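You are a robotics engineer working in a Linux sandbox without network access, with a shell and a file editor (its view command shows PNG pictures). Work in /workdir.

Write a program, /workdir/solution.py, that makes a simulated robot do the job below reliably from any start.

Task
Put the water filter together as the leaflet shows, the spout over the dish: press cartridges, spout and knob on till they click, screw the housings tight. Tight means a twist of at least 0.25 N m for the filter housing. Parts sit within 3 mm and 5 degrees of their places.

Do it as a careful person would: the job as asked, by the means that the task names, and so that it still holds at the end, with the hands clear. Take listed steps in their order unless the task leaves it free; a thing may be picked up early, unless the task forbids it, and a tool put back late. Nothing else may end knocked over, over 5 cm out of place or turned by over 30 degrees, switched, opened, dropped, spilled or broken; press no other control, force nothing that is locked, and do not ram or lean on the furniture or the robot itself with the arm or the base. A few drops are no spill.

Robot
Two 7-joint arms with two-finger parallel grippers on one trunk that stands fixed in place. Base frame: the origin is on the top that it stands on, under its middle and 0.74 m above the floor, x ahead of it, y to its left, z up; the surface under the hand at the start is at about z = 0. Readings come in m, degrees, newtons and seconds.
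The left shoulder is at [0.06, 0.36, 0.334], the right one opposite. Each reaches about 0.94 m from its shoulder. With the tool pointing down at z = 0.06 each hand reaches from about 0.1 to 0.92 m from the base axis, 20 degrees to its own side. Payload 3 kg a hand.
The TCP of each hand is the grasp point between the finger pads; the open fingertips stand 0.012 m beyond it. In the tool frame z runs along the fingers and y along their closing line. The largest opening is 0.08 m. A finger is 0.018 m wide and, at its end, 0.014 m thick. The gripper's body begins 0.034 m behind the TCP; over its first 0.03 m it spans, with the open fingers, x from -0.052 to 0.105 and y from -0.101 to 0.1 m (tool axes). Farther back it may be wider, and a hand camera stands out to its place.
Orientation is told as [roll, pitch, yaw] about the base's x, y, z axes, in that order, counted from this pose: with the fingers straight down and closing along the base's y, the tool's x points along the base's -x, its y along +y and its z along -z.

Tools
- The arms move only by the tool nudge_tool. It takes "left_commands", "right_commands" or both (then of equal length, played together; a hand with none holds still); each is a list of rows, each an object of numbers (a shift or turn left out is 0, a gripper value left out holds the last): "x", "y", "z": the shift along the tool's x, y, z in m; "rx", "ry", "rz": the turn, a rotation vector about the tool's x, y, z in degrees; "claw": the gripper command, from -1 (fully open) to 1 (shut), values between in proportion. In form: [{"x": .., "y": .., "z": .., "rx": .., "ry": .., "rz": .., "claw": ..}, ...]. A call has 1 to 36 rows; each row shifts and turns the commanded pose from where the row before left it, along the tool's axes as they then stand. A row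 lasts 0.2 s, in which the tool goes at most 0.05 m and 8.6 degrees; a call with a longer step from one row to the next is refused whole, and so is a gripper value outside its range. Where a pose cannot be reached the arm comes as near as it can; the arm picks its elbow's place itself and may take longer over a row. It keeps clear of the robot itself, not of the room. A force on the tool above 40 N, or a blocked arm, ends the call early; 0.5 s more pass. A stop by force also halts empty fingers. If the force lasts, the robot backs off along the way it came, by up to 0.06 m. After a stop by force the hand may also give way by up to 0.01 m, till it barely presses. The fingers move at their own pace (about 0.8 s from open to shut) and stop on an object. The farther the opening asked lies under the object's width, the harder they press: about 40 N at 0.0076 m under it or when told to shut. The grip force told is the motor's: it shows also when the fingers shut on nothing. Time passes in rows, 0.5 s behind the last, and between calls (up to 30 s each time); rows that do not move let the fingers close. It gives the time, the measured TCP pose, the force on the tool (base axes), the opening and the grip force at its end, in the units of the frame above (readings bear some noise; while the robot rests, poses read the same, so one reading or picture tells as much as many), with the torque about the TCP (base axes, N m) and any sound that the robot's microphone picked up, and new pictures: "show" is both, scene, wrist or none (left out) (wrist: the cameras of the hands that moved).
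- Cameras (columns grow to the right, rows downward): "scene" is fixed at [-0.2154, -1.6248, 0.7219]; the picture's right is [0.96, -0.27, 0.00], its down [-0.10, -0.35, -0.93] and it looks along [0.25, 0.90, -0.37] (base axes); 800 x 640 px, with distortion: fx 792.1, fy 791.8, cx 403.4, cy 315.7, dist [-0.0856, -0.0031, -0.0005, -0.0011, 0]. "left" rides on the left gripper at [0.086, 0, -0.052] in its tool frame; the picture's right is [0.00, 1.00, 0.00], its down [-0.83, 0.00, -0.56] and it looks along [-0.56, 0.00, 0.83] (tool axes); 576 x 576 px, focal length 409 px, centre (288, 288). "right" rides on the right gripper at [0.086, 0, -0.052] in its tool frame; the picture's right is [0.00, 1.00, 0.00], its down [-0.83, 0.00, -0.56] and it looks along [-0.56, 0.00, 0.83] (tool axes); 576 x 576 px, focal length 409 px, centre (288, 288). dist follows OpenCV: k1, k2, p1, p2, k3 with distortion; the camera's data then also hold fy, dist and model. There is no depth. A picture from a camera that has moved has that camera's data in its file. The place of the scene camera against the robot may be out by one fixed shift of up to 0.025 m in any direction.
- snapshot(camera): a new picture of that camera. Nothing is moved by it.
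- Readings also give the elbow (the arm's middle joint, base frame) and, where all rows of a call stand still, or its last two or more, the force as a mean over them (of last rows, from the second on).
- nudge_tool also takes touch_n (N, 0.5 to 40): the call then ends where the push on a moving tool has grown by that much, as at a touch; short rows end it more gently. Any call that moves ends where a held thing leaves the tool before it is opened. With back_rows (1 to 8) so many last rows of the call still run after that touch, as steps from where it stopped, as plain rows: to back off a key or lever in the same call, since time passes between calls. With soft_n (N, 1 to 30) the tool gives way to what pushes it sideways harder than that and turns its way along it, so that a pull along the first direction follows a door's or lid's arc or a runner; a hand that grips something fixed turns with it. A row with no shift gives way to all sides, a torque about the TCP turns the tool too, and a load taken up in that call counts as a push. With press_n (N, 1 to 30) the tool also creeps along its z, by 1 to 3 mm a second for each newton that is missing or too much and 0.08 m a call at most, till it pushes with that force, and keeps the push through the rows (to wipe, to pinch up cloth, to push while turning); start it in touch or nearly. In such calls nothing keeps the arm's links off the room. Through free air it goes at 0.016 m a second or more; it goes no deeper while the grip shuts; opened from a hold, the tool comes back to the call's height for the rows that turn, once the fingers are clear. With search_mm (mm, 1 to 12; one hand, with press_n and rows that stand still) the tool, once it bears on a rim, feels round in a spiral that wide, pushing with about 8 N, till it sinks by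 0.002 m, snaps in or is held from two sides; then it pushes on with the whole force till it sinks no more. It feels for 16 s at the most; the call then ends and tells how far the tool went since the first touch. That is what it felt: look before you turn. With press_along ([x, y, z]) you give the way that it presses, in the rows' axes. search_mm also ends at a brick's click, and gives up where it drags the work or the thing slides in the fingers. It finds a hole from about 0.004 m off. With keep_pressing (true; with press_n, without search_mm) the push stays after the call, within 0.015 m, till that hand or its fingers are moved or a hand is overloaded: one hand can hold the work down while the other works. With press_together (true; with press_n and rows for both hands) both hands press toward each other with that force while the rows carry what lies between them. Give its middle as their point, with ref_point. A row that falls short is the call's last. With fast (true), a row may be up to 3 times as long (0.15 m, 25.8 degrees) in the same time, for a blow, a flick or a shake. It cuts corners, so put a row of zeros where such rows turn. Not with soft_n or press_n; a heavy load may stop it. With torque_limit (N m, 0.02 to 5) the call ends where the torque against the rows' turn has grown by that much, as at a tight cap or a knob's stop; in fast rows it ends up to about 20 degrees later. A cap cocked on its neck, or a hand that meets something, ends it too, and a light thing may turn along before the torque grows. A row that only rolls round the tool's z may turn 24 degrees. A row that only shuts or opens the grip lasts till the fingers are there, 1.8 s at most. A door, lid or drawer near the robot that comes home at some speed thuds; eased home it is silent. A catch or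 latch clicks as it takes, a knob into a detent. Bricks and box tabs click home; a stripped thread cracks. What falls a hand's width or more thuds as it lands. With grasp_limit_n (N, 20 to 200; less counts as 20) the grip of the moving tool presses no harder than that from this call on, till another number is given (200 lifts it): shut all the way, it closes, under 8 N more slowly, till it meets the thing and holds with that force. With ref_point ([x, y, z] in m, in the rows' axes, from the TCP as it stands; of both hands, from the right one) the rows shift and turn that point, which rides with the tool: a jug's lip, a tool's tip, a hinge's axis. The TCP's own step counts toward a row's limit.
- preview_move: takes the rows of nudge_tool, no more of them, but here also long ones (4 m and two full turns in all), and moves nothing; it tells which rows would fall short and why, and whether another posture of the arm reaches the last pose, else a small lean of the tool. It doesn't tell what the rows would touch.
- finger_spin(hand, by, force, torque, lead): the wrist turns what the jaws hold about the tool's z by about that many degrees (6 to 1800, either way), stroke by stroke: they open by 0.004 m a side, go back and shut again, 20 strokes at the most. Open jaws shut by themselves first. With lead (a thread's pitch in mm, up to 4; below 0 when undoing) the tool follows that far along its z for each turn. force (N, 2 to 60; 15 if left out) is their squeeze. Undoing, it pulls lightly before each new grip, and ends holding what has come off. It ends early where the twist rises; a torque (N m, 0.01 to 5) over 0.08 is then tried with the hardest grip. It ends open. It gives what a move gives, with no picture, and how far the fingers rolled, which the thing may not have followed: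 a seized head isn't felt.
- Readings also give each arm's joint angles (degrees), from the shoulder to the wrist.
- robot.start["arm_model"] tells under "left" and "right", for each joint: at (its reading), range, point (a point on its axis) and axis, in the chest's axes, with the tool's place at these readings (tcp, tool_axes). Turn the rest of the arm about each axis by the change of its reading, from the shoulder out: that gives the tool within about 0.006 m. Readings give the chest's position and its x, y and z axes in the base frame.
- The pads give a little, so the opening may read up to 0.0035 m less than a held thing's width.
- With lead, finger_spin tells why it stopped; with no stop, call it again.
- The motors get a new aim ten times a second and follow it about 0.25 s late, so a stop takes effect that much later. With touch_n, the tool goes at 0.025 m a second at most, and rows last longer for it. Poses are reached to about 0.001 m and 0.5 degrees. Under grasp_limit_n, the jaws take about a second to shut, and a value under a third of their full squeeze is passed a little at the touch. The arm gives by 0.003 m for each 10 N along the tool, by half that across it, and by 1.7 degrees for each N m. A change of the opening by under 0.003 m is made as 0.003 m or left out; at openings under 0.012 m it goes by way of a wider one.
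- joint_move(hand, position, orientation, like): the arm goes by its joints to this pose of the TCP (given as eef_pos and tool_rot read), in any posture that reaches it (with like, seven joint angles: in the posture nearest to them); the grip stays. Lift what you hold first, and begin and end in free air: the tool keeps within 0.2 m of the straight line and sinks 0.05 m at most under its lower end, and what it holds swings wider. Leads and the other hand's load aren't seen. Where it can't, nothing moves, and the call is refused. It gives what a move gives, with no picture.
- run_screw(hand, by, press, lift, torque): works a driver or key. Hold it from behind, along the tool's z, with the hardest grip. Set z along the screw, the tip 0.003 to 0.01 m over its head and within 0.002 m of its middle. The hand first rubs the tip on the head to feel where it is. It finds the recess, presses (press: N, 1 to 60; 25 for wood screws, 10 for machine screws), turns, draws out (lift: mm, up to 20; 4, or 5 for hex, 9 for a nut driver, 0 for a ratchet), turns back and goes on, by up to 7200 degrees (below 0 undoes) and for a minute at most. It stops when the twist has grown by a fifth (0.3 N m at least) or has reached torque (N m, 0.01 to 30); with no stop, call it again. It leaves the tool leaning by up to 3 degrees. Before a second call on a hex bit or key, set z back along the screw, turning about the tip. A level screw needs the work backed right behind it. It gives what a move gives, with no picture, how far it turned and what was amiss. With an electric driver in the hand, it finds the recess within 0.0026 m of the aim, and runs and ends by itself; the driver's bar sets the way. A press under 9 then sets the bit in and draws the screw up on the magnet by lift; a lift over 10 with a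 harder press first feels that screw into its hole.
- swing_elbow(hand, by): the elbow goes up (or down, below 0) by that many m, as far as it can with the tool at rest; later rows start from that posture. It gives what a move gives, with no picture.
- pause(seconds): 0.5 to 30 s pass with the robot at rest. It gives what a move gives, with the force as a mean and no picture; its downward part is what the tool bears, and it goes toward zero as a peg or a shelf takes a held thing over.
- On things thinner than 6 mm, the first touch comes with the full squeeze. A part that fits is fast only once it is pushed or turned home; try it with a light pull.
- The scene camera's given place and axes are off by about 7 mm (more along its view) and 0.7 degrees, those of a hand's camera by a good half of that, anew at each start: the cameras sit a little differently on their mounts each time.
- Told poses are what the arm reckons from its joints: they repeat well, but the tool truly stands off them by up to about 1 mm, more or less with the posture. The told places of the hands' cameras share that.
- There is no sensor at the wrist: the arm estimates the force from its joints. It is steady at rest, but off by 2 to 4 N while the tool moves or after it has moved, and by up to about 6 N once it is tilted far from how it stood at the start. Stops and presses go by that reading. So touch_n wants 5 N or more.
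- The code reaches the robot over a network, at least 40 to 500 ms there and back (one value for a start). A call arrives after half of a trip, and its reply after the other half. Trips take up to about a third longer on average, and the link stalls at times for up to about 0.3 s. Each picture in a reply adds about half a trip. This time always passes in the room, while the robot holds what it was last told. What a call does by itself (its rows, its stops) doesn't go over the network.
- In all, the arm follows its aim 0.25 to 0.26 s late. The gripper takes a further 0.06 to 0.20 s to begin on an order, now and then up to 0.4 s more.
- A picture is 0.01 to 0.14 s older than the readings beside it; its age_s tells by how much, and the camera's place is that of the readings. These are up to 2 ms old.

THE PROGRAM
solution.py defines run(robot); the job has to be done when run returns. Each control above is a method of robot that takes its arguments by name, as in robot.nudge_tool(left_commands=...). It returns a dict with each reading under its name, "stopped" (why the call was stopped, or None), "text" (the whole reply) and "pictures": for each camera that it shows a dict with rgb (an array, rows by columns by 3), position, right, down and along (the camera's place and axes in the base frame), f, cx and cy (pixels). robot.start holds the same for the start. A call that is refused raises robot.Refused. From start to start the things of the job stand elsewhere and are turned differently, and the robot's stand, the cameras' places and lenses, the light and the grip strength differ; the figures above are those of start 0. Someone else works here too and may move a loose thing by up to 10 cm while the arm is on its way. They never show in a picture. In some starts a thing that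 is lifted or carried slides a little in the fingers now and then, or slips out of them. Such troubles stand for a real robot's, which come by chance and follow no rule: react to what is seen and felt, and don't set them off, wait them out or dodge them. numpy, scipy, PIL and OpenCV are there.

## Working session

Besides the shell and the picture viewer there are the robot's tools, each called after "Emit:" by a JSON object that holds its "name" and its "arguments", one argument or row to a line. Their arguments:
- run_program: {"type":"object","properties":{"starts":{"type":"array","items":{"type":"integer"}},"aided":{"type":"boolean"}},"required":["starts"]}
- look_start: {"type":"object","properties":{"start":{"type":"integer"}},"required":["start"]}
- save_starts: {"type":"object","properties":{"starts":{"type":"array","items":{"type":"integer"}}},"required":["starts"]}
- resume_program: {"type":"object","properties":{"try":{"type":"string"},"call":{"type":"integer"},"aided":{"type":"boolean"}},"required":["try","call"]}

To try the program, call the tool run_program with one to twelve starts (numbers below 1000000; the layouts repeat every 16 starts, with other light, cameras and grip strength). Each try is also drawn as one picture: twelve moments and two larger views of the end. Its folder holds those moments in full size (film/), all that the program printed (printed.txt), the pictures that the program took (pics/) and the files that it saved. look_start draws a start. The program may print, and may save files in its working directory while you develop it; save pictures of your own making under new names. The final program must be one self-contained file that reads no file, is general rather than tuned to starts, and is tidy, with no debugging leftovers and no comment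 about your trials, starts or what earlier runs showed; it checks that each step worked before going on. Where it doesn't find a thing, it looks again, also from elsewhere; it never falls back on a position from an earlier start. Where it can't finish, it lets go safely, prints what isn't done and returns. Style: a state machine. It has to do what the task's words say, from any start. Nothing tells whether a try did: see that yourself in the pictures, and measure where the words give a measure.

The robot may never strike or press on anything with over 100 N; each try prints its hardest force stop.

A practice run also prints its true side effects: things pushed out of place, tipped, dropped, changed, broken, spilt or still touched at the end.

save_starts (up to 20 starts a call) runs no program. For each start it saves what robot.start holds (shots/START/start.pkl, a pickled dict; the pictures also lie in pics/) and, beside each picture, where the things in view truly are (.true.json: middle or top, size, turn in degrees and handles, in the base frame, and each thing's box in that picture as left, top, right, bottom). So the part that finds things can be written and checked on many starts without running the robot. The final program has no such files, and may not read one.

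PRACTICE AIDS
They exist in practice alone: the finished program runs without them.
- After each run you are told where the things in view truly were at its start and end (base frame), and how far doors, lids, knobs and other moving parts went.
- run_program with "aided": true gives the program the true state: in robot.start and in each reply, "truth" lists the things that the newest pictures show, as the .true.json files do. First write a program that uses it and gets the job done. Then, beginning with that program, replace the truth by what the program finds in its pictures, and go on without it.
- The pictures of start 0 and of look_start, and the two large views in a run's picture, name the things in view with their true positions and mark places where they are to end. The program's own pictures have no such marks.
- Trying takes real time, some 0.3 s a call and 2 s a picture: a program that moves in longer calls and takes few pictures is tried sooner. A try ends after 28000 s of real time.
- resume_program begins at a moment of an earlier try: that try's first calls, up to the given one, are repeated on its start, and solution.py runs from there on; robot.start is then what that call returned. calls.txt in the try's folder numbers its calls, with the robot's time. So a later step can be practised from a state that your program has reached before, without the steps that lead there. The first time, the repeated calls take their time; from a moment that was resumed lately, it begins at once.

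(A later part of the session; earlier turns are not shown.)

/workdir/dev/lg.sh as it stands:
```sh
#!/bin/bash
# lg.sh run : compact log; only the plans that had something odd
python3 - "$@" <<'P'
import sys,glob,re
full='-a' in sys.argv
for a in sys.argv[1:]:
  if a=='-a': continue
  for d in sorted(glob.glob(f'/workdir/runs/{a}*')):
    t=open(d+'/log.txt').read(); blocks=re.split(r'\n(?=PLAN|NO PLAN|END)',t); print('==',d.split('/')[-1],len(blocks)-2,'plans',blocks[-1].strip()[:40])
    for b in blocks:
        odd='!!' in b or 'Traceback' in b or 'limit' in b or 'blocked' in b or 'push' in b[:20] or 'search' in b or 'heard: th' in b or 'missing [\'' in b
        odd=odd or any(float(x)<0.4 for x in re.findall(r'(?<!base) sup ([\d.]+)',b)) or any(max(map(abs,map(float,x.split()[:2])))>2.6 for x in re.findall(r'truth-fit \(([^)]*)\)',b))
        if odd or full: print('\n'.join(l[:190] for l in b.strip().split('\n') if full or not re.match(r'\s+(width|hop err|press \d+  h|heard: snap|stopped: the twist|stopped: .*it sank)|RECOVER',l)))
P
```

Emit:
{"name": "run_program", "arguments": {
  "starts": [0,4,5,6,8,10],
  "aided": true
}}

```text
start 0: the program ran to its end; ended at 1292 s after 622 calls; force stops 4, the hardest at 40 N; side effects: none; picture: runs/025_start0/film.png
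truly, at the start (base frame, m): seal ring middle [0.192, -0.5, 0.004], turned -36.0 degrees; seal ring middle [0.212, -0.297, 0.004], turned -8.0 degrees; drip dish middle [0.302, -0.499, 0.01], turned -41.0 degrees; sediment cartridge middle [0.461, 0.128, 0.017], turned -101.0 degrees; filter housing middle [0.082, 0.22, 0.028], turned -9.0 degrees; carbon cartridge middle [0.325, 0.126, 0.017], turned 12.0 degrees; mineral cartridge middle [0.327, 0.322, 0.017], turned 171.0 degrees; filter housing middle [0.504, 0.273, 0.028], turned -45.0 degrees; spout middle [0.419, -0.09, 0.075], turned -102.0 degrees; tap knob middle [0.267, -0.135, 0.013], turned 117.0 degrees; spout rest middle [0.35, -0.4, 0.014], turned -90.0 degrees; leaflet middle [0.619, -0.11, 0.133], turned -90.0 degrees
truly, at the end (base frame, m): seal ring middle [0.367, -0.065, 0.034], turned 131.0 degrees; seal ring middle [0.368, 0.02, 0.034], turned -41.0 degrees; seal ring middle [0.368, -0.15, 0.034], turned 41.0 degrees; drip dish middle [0.302, -0.499, 0.01], turned -41.0 degrees; sediment cartridge middle [0.368, 0.02, 0.073], turned 11.0 degrees; filter housing middle [0.082, 0.22, 0.028], turned -9.0 degrees; carbon cartridge middle [0.368, -0.065, 0.073], turned -3.0 degrees; filter housing middle [0.142, 0.055, 0.028], turned -158.0 degrees; mineral cartridge middle [0.368, -0.15, 0.074], turned -91.0 degrees; filter housing middle [0.504, 0.273, 0.028], turned -45.0 degrees; spout middle [0.549, -0.475, 0.075], turned -105.0 degrees; tap knob middle [0.267, -0.135, 0.013], turned 117.0 degrees
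setbacks 21 open 7

start 4: the program ran to its end; ended at 1282 s after 541 calls; force stops 0; side effects: none; picture: runs/025_start4/film.png
truly, at the start (base frame, m): seal ring middle [0.455, 0.068, 0.004], turned 106.0 degrees; seal ring middle [0.185, 0.001, 0.004], turned -14.0 degrees; seal ring middle [0.076, -0.098, 0.004], turned -83.0 degrees; drip dish middle [0.197, -0.262, 0.01], turned -144.0 degrees; sediment cartridge middle [0.055, 0.145, 0.017], turned 159.0 degrees; filter housing middle [0.509, 0.282, 0.028], turned -11.0 degrees; carbon cartridge middle [0.368, 0.273, 0.017], turned 86.0 degrees; filter housing middle [0.242, 0.378, 0.028], turned -42.0 degrees; mineral cartridge middle [0.215, 0.109, 0.017], turned -16.0 degrees; filter housing middle [0.254, 0.257, 0.028], turned 151.0 degrees; spout middle [0.071, -0.201, 0.009], turned -19.0 degrees; tap knob middle [0.259, -0.062, 0.013], turned 118.0 degrees; leaflet middle [0.621, -0.026, 0.133], turned -88.0 degrees; spout rest middle [0.35, -0.3, 0.014], turned -90.0 degrees
truly, at the end (base frame, m): seal ring middle [0.367, 0.034, 0.034], turned 111.0 degrees; seal ring middle [0.367, -0.05, 0.034], turned -20.0 degrees; seal ring middle [0.368, 0.12, 0.034], turned -81.0 degrees; drip dish middle [0.34, -0.122, 0.032], turned 96.0 degrees; filter housing middle [0.368, 0.035, 0.087], turned 140.0 degrees; filter housing middle [0.368, -0.05, 0.087], turned -162.0 degrees; filter housing middle [0.368, 0.12, 0.087], turned 132.0 degrees; spout middle [0.371, -0.122, 0.105], turned -90.0 degrees; tap knob middle [0.38, -0.178, 0.043], turned -94.0 degrees
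setbacks 3 open 0

start 5: the program ran to its end; ended at 1371 s after 580 calls; force stops 1, the hardest at 40 N; side effects: none; picture: runs/025_start5/film.png
truly, at the start (base frame, m): seal ring middle [0.498, 0.157, 0.004], turned -51.0 degrees; seal ring middle [0.293, 0.161, 0.004], turned -117.0 degrees; seal ring middle [0.175, 0.141, 0.004], turned -146.0 degrees; sediment cartridge middle [0.28, 0.314, 0.017], turned -104.0 degrees; filter housing middle [0.599, 0.479, 0.028], turned -50.0 degrees; carbon cartridge middle [0.375, 0.545, 0.017], turned -100.0 degrees; filter housing middle [0.214, 0.435, 0.028], turned 31.0 degrees; mineral cartridge middle [0.19, 0.316, 0.017], turned -125.0 degrees; filter housing middle [0.489, 0.37, 0.028], turned 6.0 degrees; spout middle [0.231, -0.092, 0.009], turned -104.0 degrees; tap knob middle [0.523, 0.043, 0.013], turned 17.0 degrees; leaflet middle [0.669, 0.14, 0.133], turned -90.0 degrees; spout rest middle [0.4, -0.15, 0.014], turned -90.0 degrees
truly, at the end (base frame, m): seal ring middle [0.419, 0.185, 0.034], turned -47.0 degrees; seal ring middle [0.418, 0.099, 0.034], turned -116.0 degrees; seal ring middle [0.418, 0.27, 0.034], turned -152.0 degrees; drip dish middle [0.389, 0.029, 0.032], turned -40.0 degrees; filter housing middle [0.418, 0.27, 0.087], turned -106.0 degrees; filter housing middle [0.418, 0.185, 0.087], turned 143.0 degrees; filter housing middle [0.418, 0.1, 0.087], turned 149.0 degrees; spout middle [0.421, 0.028, 0.105], turned -90.0 degrees; tap knob middle [0.43, -0.028, 0.043], turned -103.0 degrees
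setbacks 4 open 0

start 6: the program ran to its end; ended at 1257 s after 559 calls; force stops 0; side effects: none; picture: runs/025_start6/film.png
truly, at the start (base frame, m): seal ring middle [0.323, -0.049, 0.004], turned 76.0 degrees; seal ring middle [0.514, 0.056, 0.004], turned -74.0 degrees; seal ring middle [0.313, -0.148, 0.004], turned -108.0 degrees; drip dish middle [0.208, -0.142, 0.01], turned 104.0 degrees; sediment cartridge middle [0.282, 0.064, 0.017], turned 86.0 degrees; filter housing middle [0.155, 0.123, 0.027], turned 84.0 degrees; filter housing middle [0.145, 0.221, 0.028], turned 31.0 degrees; mineral cartridge middle [0.365, 0.202, 0.017], turned 17.0 degrees; filter housing middle [0.514, 0.202, 0.028], turned -5.0 degrees; spout middle [0.52, -0.15, 0.009], turned 99.0 degrees; tap knob middle [0.333, -0.26, 0.013], turned 35.0 degrees; leaflet middle [0.669, -0.06, 0.133], turned -90.0 degrees; spout rest middle [0.4, -0.35, 0.014], turned -90.0 degrees
truly, at the end (base frame, m): seal ring middle [0.418, -0.014, 0.034], turned 71.0 degrees; seal ring middle [0.419, 0.07, 0.034], turned -118.0 degrees; seal ring middle [0.418, -0.101, 0.034], turned -101.0 degrees; drip dish middle [0.388, -0.171, 0.032], turned 60.0 degrees; filter housing middle [0.418, -0.1, 0.087], turned -132.0 degrees; filter housing middle [0.418, -0.015, 0.087], turned 177.0 degrees; filter housing middle [0.418, 0.07, 0.087], turned 103.0 degrees; spout middle [0.421, -0.172, 0.105], turned -89.0 degrees; tap knob middle [0.43, -0.228, 0.043], turned 139.0 degrees
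setbacks 4 open 0

start 8: the program ran to its end; ended at 1207 s after 479 calls; force stops 0; side effects: none; picture: runs/025_start8/film.png
truly, at the start (base frame, m): seal ring middle [0.5, -0.196, 0.004], turned 17.0 degrees; seal ring middle [0.232, -0.12, 0.004], turned 38.0 degrees; seal ring middle [0.204, -0.015, 0.004], turned 6.0 degrees; sediment cartridge middle [0.494, -0.039, 0.017], turned 100.0 degrees; filter housing middle [0.272, 0.125, 0.028], turned 32.0 degrees; carbon cartridge middle [0.484, 0.073, 0.017], turned 11.0 degrees; filter housing middle [0.439, 0.143, 0.028], turned 10.0 degrees; mineral cartridge middle [0.119, 0.143, 0.017], turned 24.0 degrees; filter housing middle [0.409, 0.256, 0.028], turned -81.0 degrees; spout middle [0.392, -0.521, 0.009], turned -150.0 degrees; tap knob middle [0.318, 0.003, 0.013], turned -37.0 degrees; leaflet middle [0.666, -0.103, 0.133], turned -89.0 degrees; spout rest middle [0.324, -0.426, 0.014], turned -114.0 degrees
truly, at the end (base frame, m): seal ring middle [0.417, -0.15, 0.034], turned 19.0 degrees; seal ring middle [0.418, -0.065, 0.034], turned 39.0 degrees; seal ring middle [0.418, 0.02, 0.034], turned 9.0 degrees; drip dish middle [0.389, -0.222, 0.032], turned -136.0 degrees; filter housing middle [0.418, 0.02, 0.087], turned 148.0 degrees; carbon cartridge middle [0.418, -0.066, 0.073], turned 54.0 degrees; filter housing middle [0.418, -0.15, 0.087], turned -134.0 degrees; mineral cartridge middle [0.418, -0.15, 0.073], turned 91.0 degrees; filter housing middle [0.418, -0.065, 0.087], turned 178.0 degrees; spout middle [0.421, -0.222, 0.105], turned -90.0 degrees; tap knob middle [0.43, -0.278, 0.043], turned 53.0 degrees
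setbacks 2 open 0

start 10: the program ran to its end; ended at 1537 s after 541 calls; force stops 0; side effects: none; picture: runs/025_start10/film.png
truly, at the start (base frame, m): seal ring middle [0.198, 0.112, 0.004], turned -96.0 degrees; seal ring middle [0.128, -0.118, 0.004], turned -31.0 degrees; seal ring middle [0.202, 0.021, 0.004], turned 180.0 degrees; drip dish middle [0.496, -0.134, 0.01], turned 124.0 degrees; sediment cartridge middle [0.201, 0.349, 0.017], turned -107.0 degrees; filter housing middle [0.256, 0.212, 0.028], turned 7.0 degrees; carbon cartridge middle [0.337, 0.308, 0.017], turned -100.0 degrees; filter housing middle [0.517, 0.233, 0.028], turned 94.0 degrees; mineral cartridge middle [0.303, 0.064, 0.017], turned -55.0 degrees; filter housing middle [0.097, 0.181, 0.028], turned 5.0 degrees; spout middle [0.219, -0.106, 0.009], turned 49.0 degrees; tap knob middle [0.508, 0.025, 0.013], turned 164.0 degrees; leaflet middle [0.669, -0.005, 0.133], turned -91.0 degrees; spout rest middle [0.4, -0.25, 0.014], turned -90.0 degrees
truly, at the end (base frame, m): seal ring middle [0.418, 0.086, 0.034], turned -97.0 degrees; seal ring middle [0.418, 0.17, 0.034], turned -14.0 degrees; seal ring middle [0.419, 0.0, 0.034], turned -179.0 degrees; drip dish middle [0.388, -0.072, 0.032], turned 156.0 degrees; sediment cartridge middle [0.418, 0.17, 0.073], turned 56.0 degrees; filter housing middle [0.418, 0.0, 0.087], turned 128.0 degrees; carbon cartridge middle [0.418, 0.085, 0.073], turned 60.0 degrees; filter housing middle [0.418, 0.17, 0.087], turned -174.0 degrees; filter housing middle [0.418, 0.085, 0.087], turned -129.0 degrees; spout middle [0.421, -0.072, 0.105], turned -90.0 degrees; tap knob middle [0.43, -0.128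, 0.043], turned 149.0 degrees
setbacks 2 open 0
```

```bash
cd /workdir && ls && ls tries 2>/dev/null | tail -20; bash dev/lg.sh 025_start0 | head -120
```

```text
__pycache__
dev
pics
runs
shots
solution.py
src
start0
v
== 025_start0 55 plans END clock 1292 real 1154
PLAN 182s left seal ring at [ 0.103 -0.149  0.004] grip z18 tilt 12 -> seat
   v24 appro d(1.3 -0.8 0.0) turn 0 sup 1.00 truth-fit (-0.6 1.1 -0.0)
   v25 fit seal  d(0.7 0.1 0.0) rot[ 0 -1  0] sup 0.92 truth-fit (0.3 -0.0 -0.1)
   feel off (-0.0 -0.0 0.1)
   v26 check d(-0.2 -0.4 6.6) turn 10 sup 0.96 truth-fit (-0.2 0.2 -1.6)
!! Setback: the seal ring isn't on its seat
PLAN 531s right black cartridge at [0.325 0.126 0.017] grip z30 tilt 105 -> lie
   v78 appro d(0.8 0.2 0.0) turn 0 sup 0.81 truth-fit (-1.2 0.2 -0.1)
   v79 fit black d(4.8 -0.1 -3.3) rot[0 0 0] sup 0.99 truth-fit (-0.5 -2.7 -2.8)
   feel off (1.2 -0.1 10.9)
   v80 check d(-0.2 -3.6 0.0) turn 0 sup 0.89 truth-fit (2.2 1.4 -0.1)
PLAN 866s right green cartridge at [0.351 0.201 0.043] grip z52 tilt 0 -> seat
   v100 appro d(-0.9 0.5 -0.0) turn 0 sup 0.78 truth-fit (1.2 -0.2 0.5)
   v101 fit green d(0.2 -0.6 0.6) rot[ 0 -1  0] sup 0.45 truth-fit (0.6 -0.8 -31.7)
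   v101 fit base d(-1.1 0.8 0.2) rot[0 0 0] sup 0.91 
   feel off (0.3 0.1 11.8)
   press 10 {'search_mm': 4} h 34.2 the right tool went since the first touch: [0.0012, -0.0018, -0.0028]
!! Setback: the green cartridge doesn't go onto its seat
   (v102 in fit)
   v103 fit green d(-1.3 0.0 0.4) rot[ 0 -2  0] sup 0.60 truth-fit (0.4 -1.1 -32.6)
   v103 fit base d(-0.5 0.7 -0.0) rot[0 0 0] sup 0.91 
   feel off (-0.0 0.4 12.3)
   press 10 {'search_mm': 4} h 34.1 the right tool went since the first touch: [0.001, -0.0016, -0.003]
!! Setback: the green cartridge doesn't go onto its seat
   (v104 in fit)
   v105 fit green d(0.0 0.4 0.3) rot[ 0 -2  0] sup 0.61 truth-fit (-0.7 -0.9 -31.7)
   feel off (0.6 0.4 12.4)
   press 10 {'search_mm': 4} h 33.8 the right tool went since the first touch: [0.0015, 0.0016, -0.0035]
!! Setback: the green cartridge doesn't go onto its seat
   (v106 in fit)
   v107 fit green d(0.6 0.4 0.8) rot[0 0 0] sup 0.68 truth-fit (-0.6 0.7 -30.0)
   feel off (0.6 0.2 11.3)
   press 10 {'search_mm': 4} h 33.2 the right tool went since the first touch: [0.0005, -0.0053, -0.0029]
!! Setback: the green cartridge doesn't go onto its seat
   (v108 in fit)
   stopped: stopped in row 2 (right hand): the force on the tool passed its limit at 40 N (the readings are from after the stop); the commanded pose is now the measured one
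!! Setback: stopped in row 2 (right hand): the force on the tool passed its limit at 40 N (the readings are from after the stop); the commanded pose is now the measured one
   (v109 in carry)
   stopped: stopped in row 2 (right hand): the force on the tool passed its limit at 40 N (the readings are from after the stop); the commanded pose is now the measured one
!! Setback: stopped in row 2 (right hand): the force on the tool passed its limit at 40 N (the readings are from after the stop); the commanded pose is now the measured one
   (v110 in carry)
!! Setback: the arm fell short
   (v111 in carry)
   v112 fit green d(-0.9 -0.2 0.4) rot[ 0 -1  0] sup 0.58 truth-fit (-1.1 -1.2 -30.5)
   feel off (-0.6 -0.1 8.9)
   press 10 {'search_mm': 4} h 31.2 the right tool went since the first touch: [-0.0011, 0.0032, -0.0025]
!! Setback: the green cartridge doesn't go onto its seat
   (v113 in fit)
   heard: pop
   v114 fit green d(0.1 -0.6 3.1) rot[ 0 -1  0] sup 0.61 truth-fit (-0.1 -1.2 -26.9)
   v114 fit base d(-0.5 1.0 -0.1) rot[0 0 0] sup 0.95 
   feel off (-0.0 0.5 11.9)
   press 10 {'search_mm': 4} h 31.4 the right tool went since the first touch: [0.0033, 0.0029, -0.0046]
!! Setback: the green cartridge doesn't go onto its seat
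   (v115 in fit)
   v116 fit green d(-0.4 -0.0 0.6) rot[0 0 0] sup 0.61 truth-fit (-1.0 -0.6 -25.9)
   feel off (-0.0 -0.3 9.7)
   press 10 {'search_mm': 4} h 29.1 the right tool went since the first touch: [0.0045, -0.0013, -0.0039]
!! Setback: the green cartridge doesn't go onto its seat
   (v117 in fit)
   v118 fit green d(1.7 1.1 3.4) rot[-1 -1  0] sup 0.63 truth-fit (0.1 -1.1 -23.1)
   v118 fit base d(-1.4 0.6 -0.2) rot[0 0 0] sup 0.93 
   feel off (-0.4 0.4 18.8)
   press 10 {'search_mm': 4} h 28.4 the right tool went since the first touch: [-0.0018, 0.0032, -0.0152]
!! Setback: the green cartridge doesn't go onto its seat
   (v119 in fit)
   stopped: stopped in row 14 (right hand): the force on the tool passed its limit at 40 N (the readings are from after the stop); the commanded pose is now the measured on
!! Setback: stopped in row 14 (right hand): the force on the tool passed its limit at 40 N (the readings are from after the stop); the commanded pose is now the measured one
   (v120 in carry)
   stopped: stopped in row 9 (right hand): the force on the tool passed its limit at 40 N (the readings are from after the stop); the commanded pose is now the measured one
!! Setback: stopped in row 9 (right hand): the force on the tool passed its limit at 40 N (the readings are from after the stop); the commanded pose is now the measured one
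   (v121 in carry)
   v122 fit green d(0.7 1.0 0.2) rot[-1  1  0] sup 0.65 truth-fit (-1.7 0.9 -21.7)
   feel off (0.6 1.6 17.5)
   press 10 {'search_mm': 4} h 27.2 the right tool went since the first touch: [0.0037, 0.0008, -0.015]
!! Setback: the green cartridge doesn't go onto its seat
   (v123 in fit)
   v124 fit green d(-0.0 -0.8 0.6) rot[-1  1  0] sup 0.63 truth-fit (0.3 -1.4 -21.1)
   v124 fit base d(-0.9 0.9 0.1) rot[0 0 0] sup 0.93 
   feel off (0.4 -0.1 5.3)
   press 10 {'search_mm': 4} h 24.4 the right tool went since the first touch: [-0.0012, 0.0005, -0.0051]
!! Setback: the green cartridge doesn't go onto its seat
   (v125 in fit)
   v126 fit green d(-1.4 -1.3 1.4) rot[1 1 0] sup 0.59 truth-fit (1.6 -0.5 -20.3)
   v126 fit base d(-1.3 0.7 -0.1) rot[0 0 0] sup 0.97 
   feel off (-0.3 -0.3 8.6)
   press 10 {'search_mm': 4} h 24.0 the right tool went since the first touch: [-0.0017, 0.0004, -0.007]
!! Setback: the green cartridge doesn't go onto its seat
   (v127 in fit)
   v128 fit green d(0.3 -0.3 0.9) rot[1 0 0] sup 0.62 truth-fit (2.0 0.3 -19.4)
   v128 fit base d(-1.6 0.4 -0.1) rot[0 0 0] sup 0.94 
   feel off (0.7 -0.0 4.9)
   press 10 {'search_mm': 4} h 23.4 the right tool went since the first touch: [0.0023, 0.0, -0.0058]
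!! Setback: the green cartridge doesn't go onto its seat
   (v129 in fit)
!! Setback: it found no way there; nothing moved
   (v130 in carry)
   v131 fit green d(-1.0 0.5 0.9) rot[1 0 0] sup 0.71 truth-fit (0.8 1.3 -20.2)
   v131 fit base d(-1.1 -0.8 0.1) rot[0 0 0] sup 0.91 
   feel off (0.3 -0.3 3.8)
   press 10 {'search_mm': 4} h 22.0 the right tool went since the first touch: [0.0, 0.0033, -0.0055]
!! Setback: the green cartridge doesn't go onto its seat
   (v132 in fit)
   v133 fit green d(-1.0 0.3 0.4) rot[ 0 -1  0] sup 0.71 truth-fit (1.2 0.6 -18.8)
   v133 fit base d(-1.3 -0.3 0.4) rot[0 0 0] sup 0.96 
   feel off (0.2 0.5 3.5)
   press 10 {'search_mm': 4} h 21.7 the right tool went since the first touch: [-0.0002, -0.0026, -0.0061]
!! Setback: the green cartridge doesn't go onto its seat
   (v134 in fit)
LEAVE
   feel off (-0.4 -0.5 115.7)
!! Not done: a green cartridge isn't fitted.
!! Not done: a housing isn't fitted.
!! Not done: a housing isn't fitted.
!! Not done: a housing isn't fitted.
!! Not done: a dish isn't fitted.
!! Not done: a spout isn't fitted.
!! Not done: a knob isn't fitted.
```

```bash
cd /workdir && cat src/70_job.py
```

```text
# ---------------------------------------------------------------------------
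# The job, as a state machine. Each state is a method that returns the next state.
# ---------------------------------------------------------------------------
class State(Enum):
    SURVEY = auto()
    CHOOSE = auto()
    APPROACH = auto()
    GRASP = auto()
    PUSH = auto()
    TAMP = auto()
    CARRY = auto()
    ALIGN = auto()
    SET_DOWN = auto()
    FIT = auto()
    CHECK = auto()
    LOOK_AGAIN = auto()
    RECOVER = auto()
    LEAVE = auto()
    END = auto()


MOST_SETBACKS, MOST_PLANS = 40, 120
TIGHT = 0.5
IN_HAND = (0.004, 0.002, 0.004, 0.02, 0.1, 0.02)
# Where the left camera stops to see the whole table (x, y, z, heading, lean); the right one mirrors it.
SURVEY_STOPS = ((0.30, 0.62, 0.50, 40, 42), (0.45, 0.36, 0.52, 0, 34), (0.38, 0.22, 0.50, -10, 52), (0.27, 0.08, 0.48, -60, 34),
                (0.42, 0.06, 0.52, -90, 34), (0.38, -0.10, 0.50, -20, 34), (0.40, 0.0, 0.50, 40, 34))


def survey_pose(side, x, y, z, heading, lean):
    rotation = turn(2, side * heading) @ turn(1, lean) @ TOOL_DOWN
    return moved(rotation, [x, side * y, z] - origin(rotation @ Camera.MOUNT))


class Job:
    def __init__(self, robot):
        self.robot, self.world = robot, World()
        self.arms = [Arm(robot, hand) for hand in ("left", "right")]
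        self.planner = Planner(self.world, self.arms)
        self.arm = self.plan = self.hold = self.place = self.goal = self.last_seen = None
        self.setbacks = self.plans = self.dead_ends = 0

    def run(self):
        state = State.SURVEY
        while state is not State.END:
            try:
                state = getattr(self, state.name.lower())()
            except (Halt, self.robot.Refused) as trouble:
                state = self.setback(trouble, State.END if state is State.LEAVE else State.RECOVER)
            if self.setbacks > MOST_SETBACKS and state is not State.END:
                state = State.LEAVE
        for seat in self.world.open_seats():
            print(f"Not done: a {seat.shape.name} isn't fitted.")

    def setback(self, trouble, state):
        self.setbacks += 1
        print(f"Setback: {trouble}")
        return state

    # Moving and looking.

    def send_home(self, arm):
        if arm.parked:
            return
        self.arm = arm
        route = self.planner.route(arm, arm.park, arm.park, hand_balls(arm.width), self.planner.solids())
        if route:
            arm.follow(route)
        else:
            arm.go(in_the_open(arm.pose, LEVELS[-2]))
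            arm.hop(arm.park, arm.easiest(arm.park))

    def call_on(self, arm):
        """Gives the table to this arm."""
        for other in self.arms:
            if other is not arm:
                self.send_home(other)
        self.arm = arm

    def start_out(self, arm, goal, route, width=None):
        self.call_on(arm)
        self.goal = goal
        if width is not None:
            arm.grip(width)
        arm.follow(route, goal)

    def look_at(self, point, distance, count, leans=(0, 17, 34), arms=None):
        """Pictures of a point from several sides."""
        views = []
        for _ in range(count):
            found = self.planner.viewpoint(arms or self.arms, point, distance, leans, views)
            if found:
                self.start_out(*found)
                views.append(self.arm.look())
        return views

    def sweep(self, offset):
        """Pictures of the whole table from high above it."""
        views = []
        for arm in self.arms:
            self.call_on(arm)
            self.send_home(arm)
            arm.grip(0.08)
            if arm.chain.strain(arm.posture) > 1.0:
                arm.hop(arm.park, arm.easiest(arm.park))
            for stop in SURVEY_STOPS:
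                arm.travel(line(arm.pose, moved(survey_pose(arm.side, *stop), offset), 0.045), exactly=False)
                views.append(arm.look())
        return views

    def lose(self, part, trouble):
        self.last_seen = part.middle
        part.seat = None
        part.put(None)
        return self.setback(f"the {part.shape.name} {trouble}", State.LOOK_AGAIN)

    # The states.

    def survey(self):
        """Finds the base, the cameras' errors and all that is loose."""
        world, first = self.world, self.world.base.pose is None
        if first:
            for arm in self.arms:
                arm.go(raised(arm.pose, arm.park[2, 3]), 0.045)
        views = self.sweep(0.03 * np.array([0, (self.dead_ends + 1) % 3 - 1, 0]))
        if first:
            world.find_base(views)
            if world.base.pose is None:
                return self.dead_end("the base isn't found")
        for thing in world.things[1:]:
            if thing.seat is None:
                thing.put(None)
        world.search(views)
        if first:
            world.read_labels(views)
            for arm in self.arms[::-1]:
                views += self.look_at(carry(world.base.pose, np.array([[0, 0.03, DECK]]))[0], 0.22, 3, (0,), [arm])
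            world.base.put(calibrate(views, world.base.pose, world.solids(world.base))[0])
            for thing in world.things[1:]:
                if thing.pose is not None:
                    thing.put(world.settle(thing, thing.pose, views)[0])
        return State.CHOOSE

    def dead_end(self, trouble):
        self.dead_ends += 1
        self.planner.failures.clear()
        return self.setback(trouble, State.SURVEY if self.dead_ends < 4 else State.LEAVE)

    def choose(self):
        world = self.world
        self.plans += 1
        if not world.open_seats() or self.plans > MOST_PLANS:
            return State.LEAVE
        if not world.due():
            return self.dead_end(f"no {world.open_seats()[0].shape.name} is found")
        self.plan = self.planner.next_plan()
        if self.plan is None:
            return self.dead_end(f"there is no way to the {world.due()[0].shape.name}")
        return State.APPROACH

    def approach(self):
        """Brings the hand over the part and makes sure that it still lies as planned."""
        plan, world = self.plan, self.world
        arm, part = plan.arm, plan.part
        self.start_out(arm, plan.tool, plan.route, plan.opening)
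        view = arm.look()
        pose, support = world.refit(part, part.pose, [view])
        if support < 0.3:
            return self.lose(part, "isn't where it was")
        self.goal = pose @ invert(part.pose) @ plan.tool
        part.put(pose)
        if world.orient(part, [view]) < -0.2 or differ(self.goal, plan.tool, 0.006, 6):
            return State.CHOOSE
        arm.go(moved(self.goal, APPROACH * UP))
        if arm.feel(self.goal) > 0.003:
            raise Halt("the fingers met something")
        return {Transfer: State.GRASP, Push: State.PUSH, Tamp: State.TAMP}[type(plan)]

    def grasp(self):
        arm, plan = self.arm, self.plan
        arm.grip(0)
        if not arm.holds(plan.grip.width):
            raise Halt(f"the {plan.part.shape.name} isn't in the fingers")
        self.hold = plan.grip.tool
        arm.go(moved(self.goal, APPROACH * UP), 0.015)
        return State.CARRY

    def push(self):
        arm, plan = self.arm, self.plan
        start, way = origin(arm.pose), unit(plan.offset)
        plan.part.set_aside += 1
        arm.feel(moved(self.goal, plan.offset), force=15)
        self.last_seen = plan.part.middle + origin(arm.pose) - start
        plan.part.put(None)
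        arm.go(moved(arm.pose, -0.008 * way))
        arm.rise(APPROACH)
        return State.LOOK_AGAIN

    def tamp(self):
        arm, plan = self.arm, self.plan
        arm.go(plan.tool)
        arm.feel(moved(plan.tool, -0.028 * UP), 0.003, 12)
        arm.go(moved(plan.tool, 0.03 * UP))
        plan.part.seat = plan.seat
        plan.part.put(self.world.seat_pose(plan.seat))
        return State.CHECK

    def carry(self):
        arm, plan, planner = self.arm, self.plan, self.planner
        solids = planner.solids(plan.part)
        for target in planner.fallbacks(plan.part, plan.target, solids):
            costs = planner.placings(arm, plan.part, self.hold, plan.grip, target, solids)
            found = planner.carry_route(arm, plan.part, self.hold, plan.grip, target, costs, solids)
            if found:
                plan.target, (self.place, route) = target, found
                self.goal = self.place @ self.hold
                arm.follow(route, self.goal)
                return State.ALIGN
        self.put_down_here()
        return self.lose(plan.part, "can't be carried on")

    def align(self):
        """Sees how the part sits in the fingers, and where its seat is in the same picture."""
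        arm, part, seat, world = self.arm, self.plan.part, self.plan.target.seat, self.world
        if not arm.holds(self.plan.grip.width):
            raise Halt(f"the {part.shape.name} has left the fingers")
        view, planned = arm.look(), self.goal
        pose, support = locate(part.shape, arm.pose @ invert(self.hold), [view], [], IN_HAND, arm.pose)
        if support > 0.3:
            self.hold = invert(pose) @ arm.pose
        self.goal = self.place @ self.hold
        if differ(self.goal, planned, 0.012, 8):
            return self.setback(f"the {part.shape.name} has slid in the fingers", State.CARRY)
        if seat is None:
            return State.SET_DOWN
        blockers = world.solids(part) + [solid.placed(pose) for solid in part.shape.solids]
        base, support = fit(BASE, world.base.pose, [view], blockers, (0.001, 0.001, 0.001, 1e-3, 1e-3, 0.003), search=0.003)
        if support > 0.4:
            self.goal = moved(self.goal, origin(base @ shift(*seat.place)) - origin(world.seat_pose(seat)))
        return State.FIT

    def set_down(self):
        arm, part = self.arm, self.plan.part
        arm.go(moved(self.goal, 0.02 * UP))
        short = arm.feel(moved(self.goal, -0.006 * UP), 0.002, 5) - 0.006
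        if short > 0.008:
            raise Halt("the place isn't free")
        part.set_aside += upright(part.pose) == upright(self.place)
        part.put(self.place)
        self.let_go()
        return State.CHECK

    def put_down_here(self):
        self.arm.feel(moved(self.arm.pose, -self.arm.pose[2, 3] * UP))
        self.plan.part.put(self.arm.pose @ invert(self.hold))
        self.let_go()

    def let_go(self):
        self.hold = None
        self.arm.grip(release_width(self.plan.grip))
        self.arm.go(backed(self.arm.pose, RETREAT), 0.015)

    def fit(self):
        arm, part, seat = self.arm, self.plan.part, self.plan.target.seat
        clicks = arm.clicks
        arm.go(moved(self.goal, seat.hover * UP))
        if arm.feel(moved(self.goal, 0.025 * UP), 0.004, 6) < 0.002:
            arm.feel(moved(self.goal, -0.002 * (part.shape is not RING) * UP), 0.0012, 6)
        if self.height() > seat.entered and part.shape is not RING:
            arm.press(10, search_mm=4)
        if self.height() > seat.entered:
            raise Halt(f"the {part.shape.name} doesn't go onto its seat")
        if part.shape is HOUSING:
            self.screw_tight()
        elif part.shape not in (RING, DISH):
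            self.press_home(clicks)
        part.seat = seat
        part.put(moved(self.place, -seat.let_go * UP))
        self.let_go()
        return State.CHECK

    def height(self):
        """How far the held part still is above its goal."""
        return self.arm.pose[2, 3] - self.goal[2, 3]

    def press_home(self, clicks):
        arm = self.arm
        for force in (15, 22, 30, 30):
            if arm.clicks == clicks:
                arm.press(force)
        if arm.clicks == clicks:
            arm.nudge(arm.rows(line(arm.pose, moved(arm.pose, -0.016 * UP), 0.0005)))
        if arm.clicks == clicks:
            raise Halt(f"the {self.plan.part.shape.name} doesn't click")

    def screw_tight(self):
        arm = self.arm
        for _ in range(3):
            reply = arm.read(self.robot.finger_spin(hand=arm.hand, by=1100, force=15, torque=TIGHT, lead=3))
            if "rose to the torque" in reply["text"]:
                return
        raise Halt("the housing doesn't get tight")

    def check(self):
        """Looks whether the part stays where it was let go."""
        part, world = self.plan.part, self.world
        if part.seat and part.shape not in (RING, DISH):
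            return State.CHOOSE
        pose, support = world.settle(part, part.pose, [self.arm.look()])
        if support < 0.3:
            return self.lose(part, "isn't where it was put")
        if part.seat and length(origin(pose) - origin(part.pose)) < 0.003 and pose[2, 2] > 0.996:
            return State.CHOOSE
        part.put(pose)
        if part.seat:
            part.seat = None
            return self.setback(f"the {part.shape.name} isn't on its seat", State.CHOOSE)
        return State.CHOOSE

    def look_again(self):
        """Looks for what is missing, first where it was last seen."""
        self.world.search(self.look_at(self.last_seen, 0.36, 3, (17, 34)))
        return State.SURVEY if self.plan.part.pose is None else State.CHOOSE

    def recover(self):
        """Draws the hand back after a move that went wrong."""
        arm = self.arm
        if self.goal is not None:
            self.planner.note_failure(arm, self.goal)
        self.goal = None
        if self.hold is not None and arm.holds(self.plan.grip.width):
            target = self.plan.target
            arm.go(raised(arm.pose, (self.place if self.place is not None else arm.pose)[2, 3] + target.hover + self.hold[2, 3]), 0.015)
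            return State.CARRY
        dropped, self.hold = self.hold, None
        if self.plan and arm is self.plan.arm:
            arm.grip(self.plan.opening)
        arm.go(raised(arm.pose, min(arm.pose[2, 3] + APPROACH, 0.25)), 0.015)
        if self.plan is None or self.plan.part.pose is None:
            return State.SURVEY
        if dropped is not None:
            self.plan.part.put(arm.pose @ invert(dropped))
        if self.plan.part.seat or length(origin(arm.pose) - self.plan.part.middle) > 0.15:
            return State.CHOOSE
        self.last_seen = self.plan.part.middle * [1, 1, 0]
        self.plan.part.put(None)
        return State.LOOK_AGAIN

    def leave(self):
        """Puts down what is still held and takes both hands away."""
        if self.hold is not None:
            self.put_down_here()
        for arm in self.arms:
            self.send_home(arm)
        return State.END


def run(robot):
    Job(robot).run()
```

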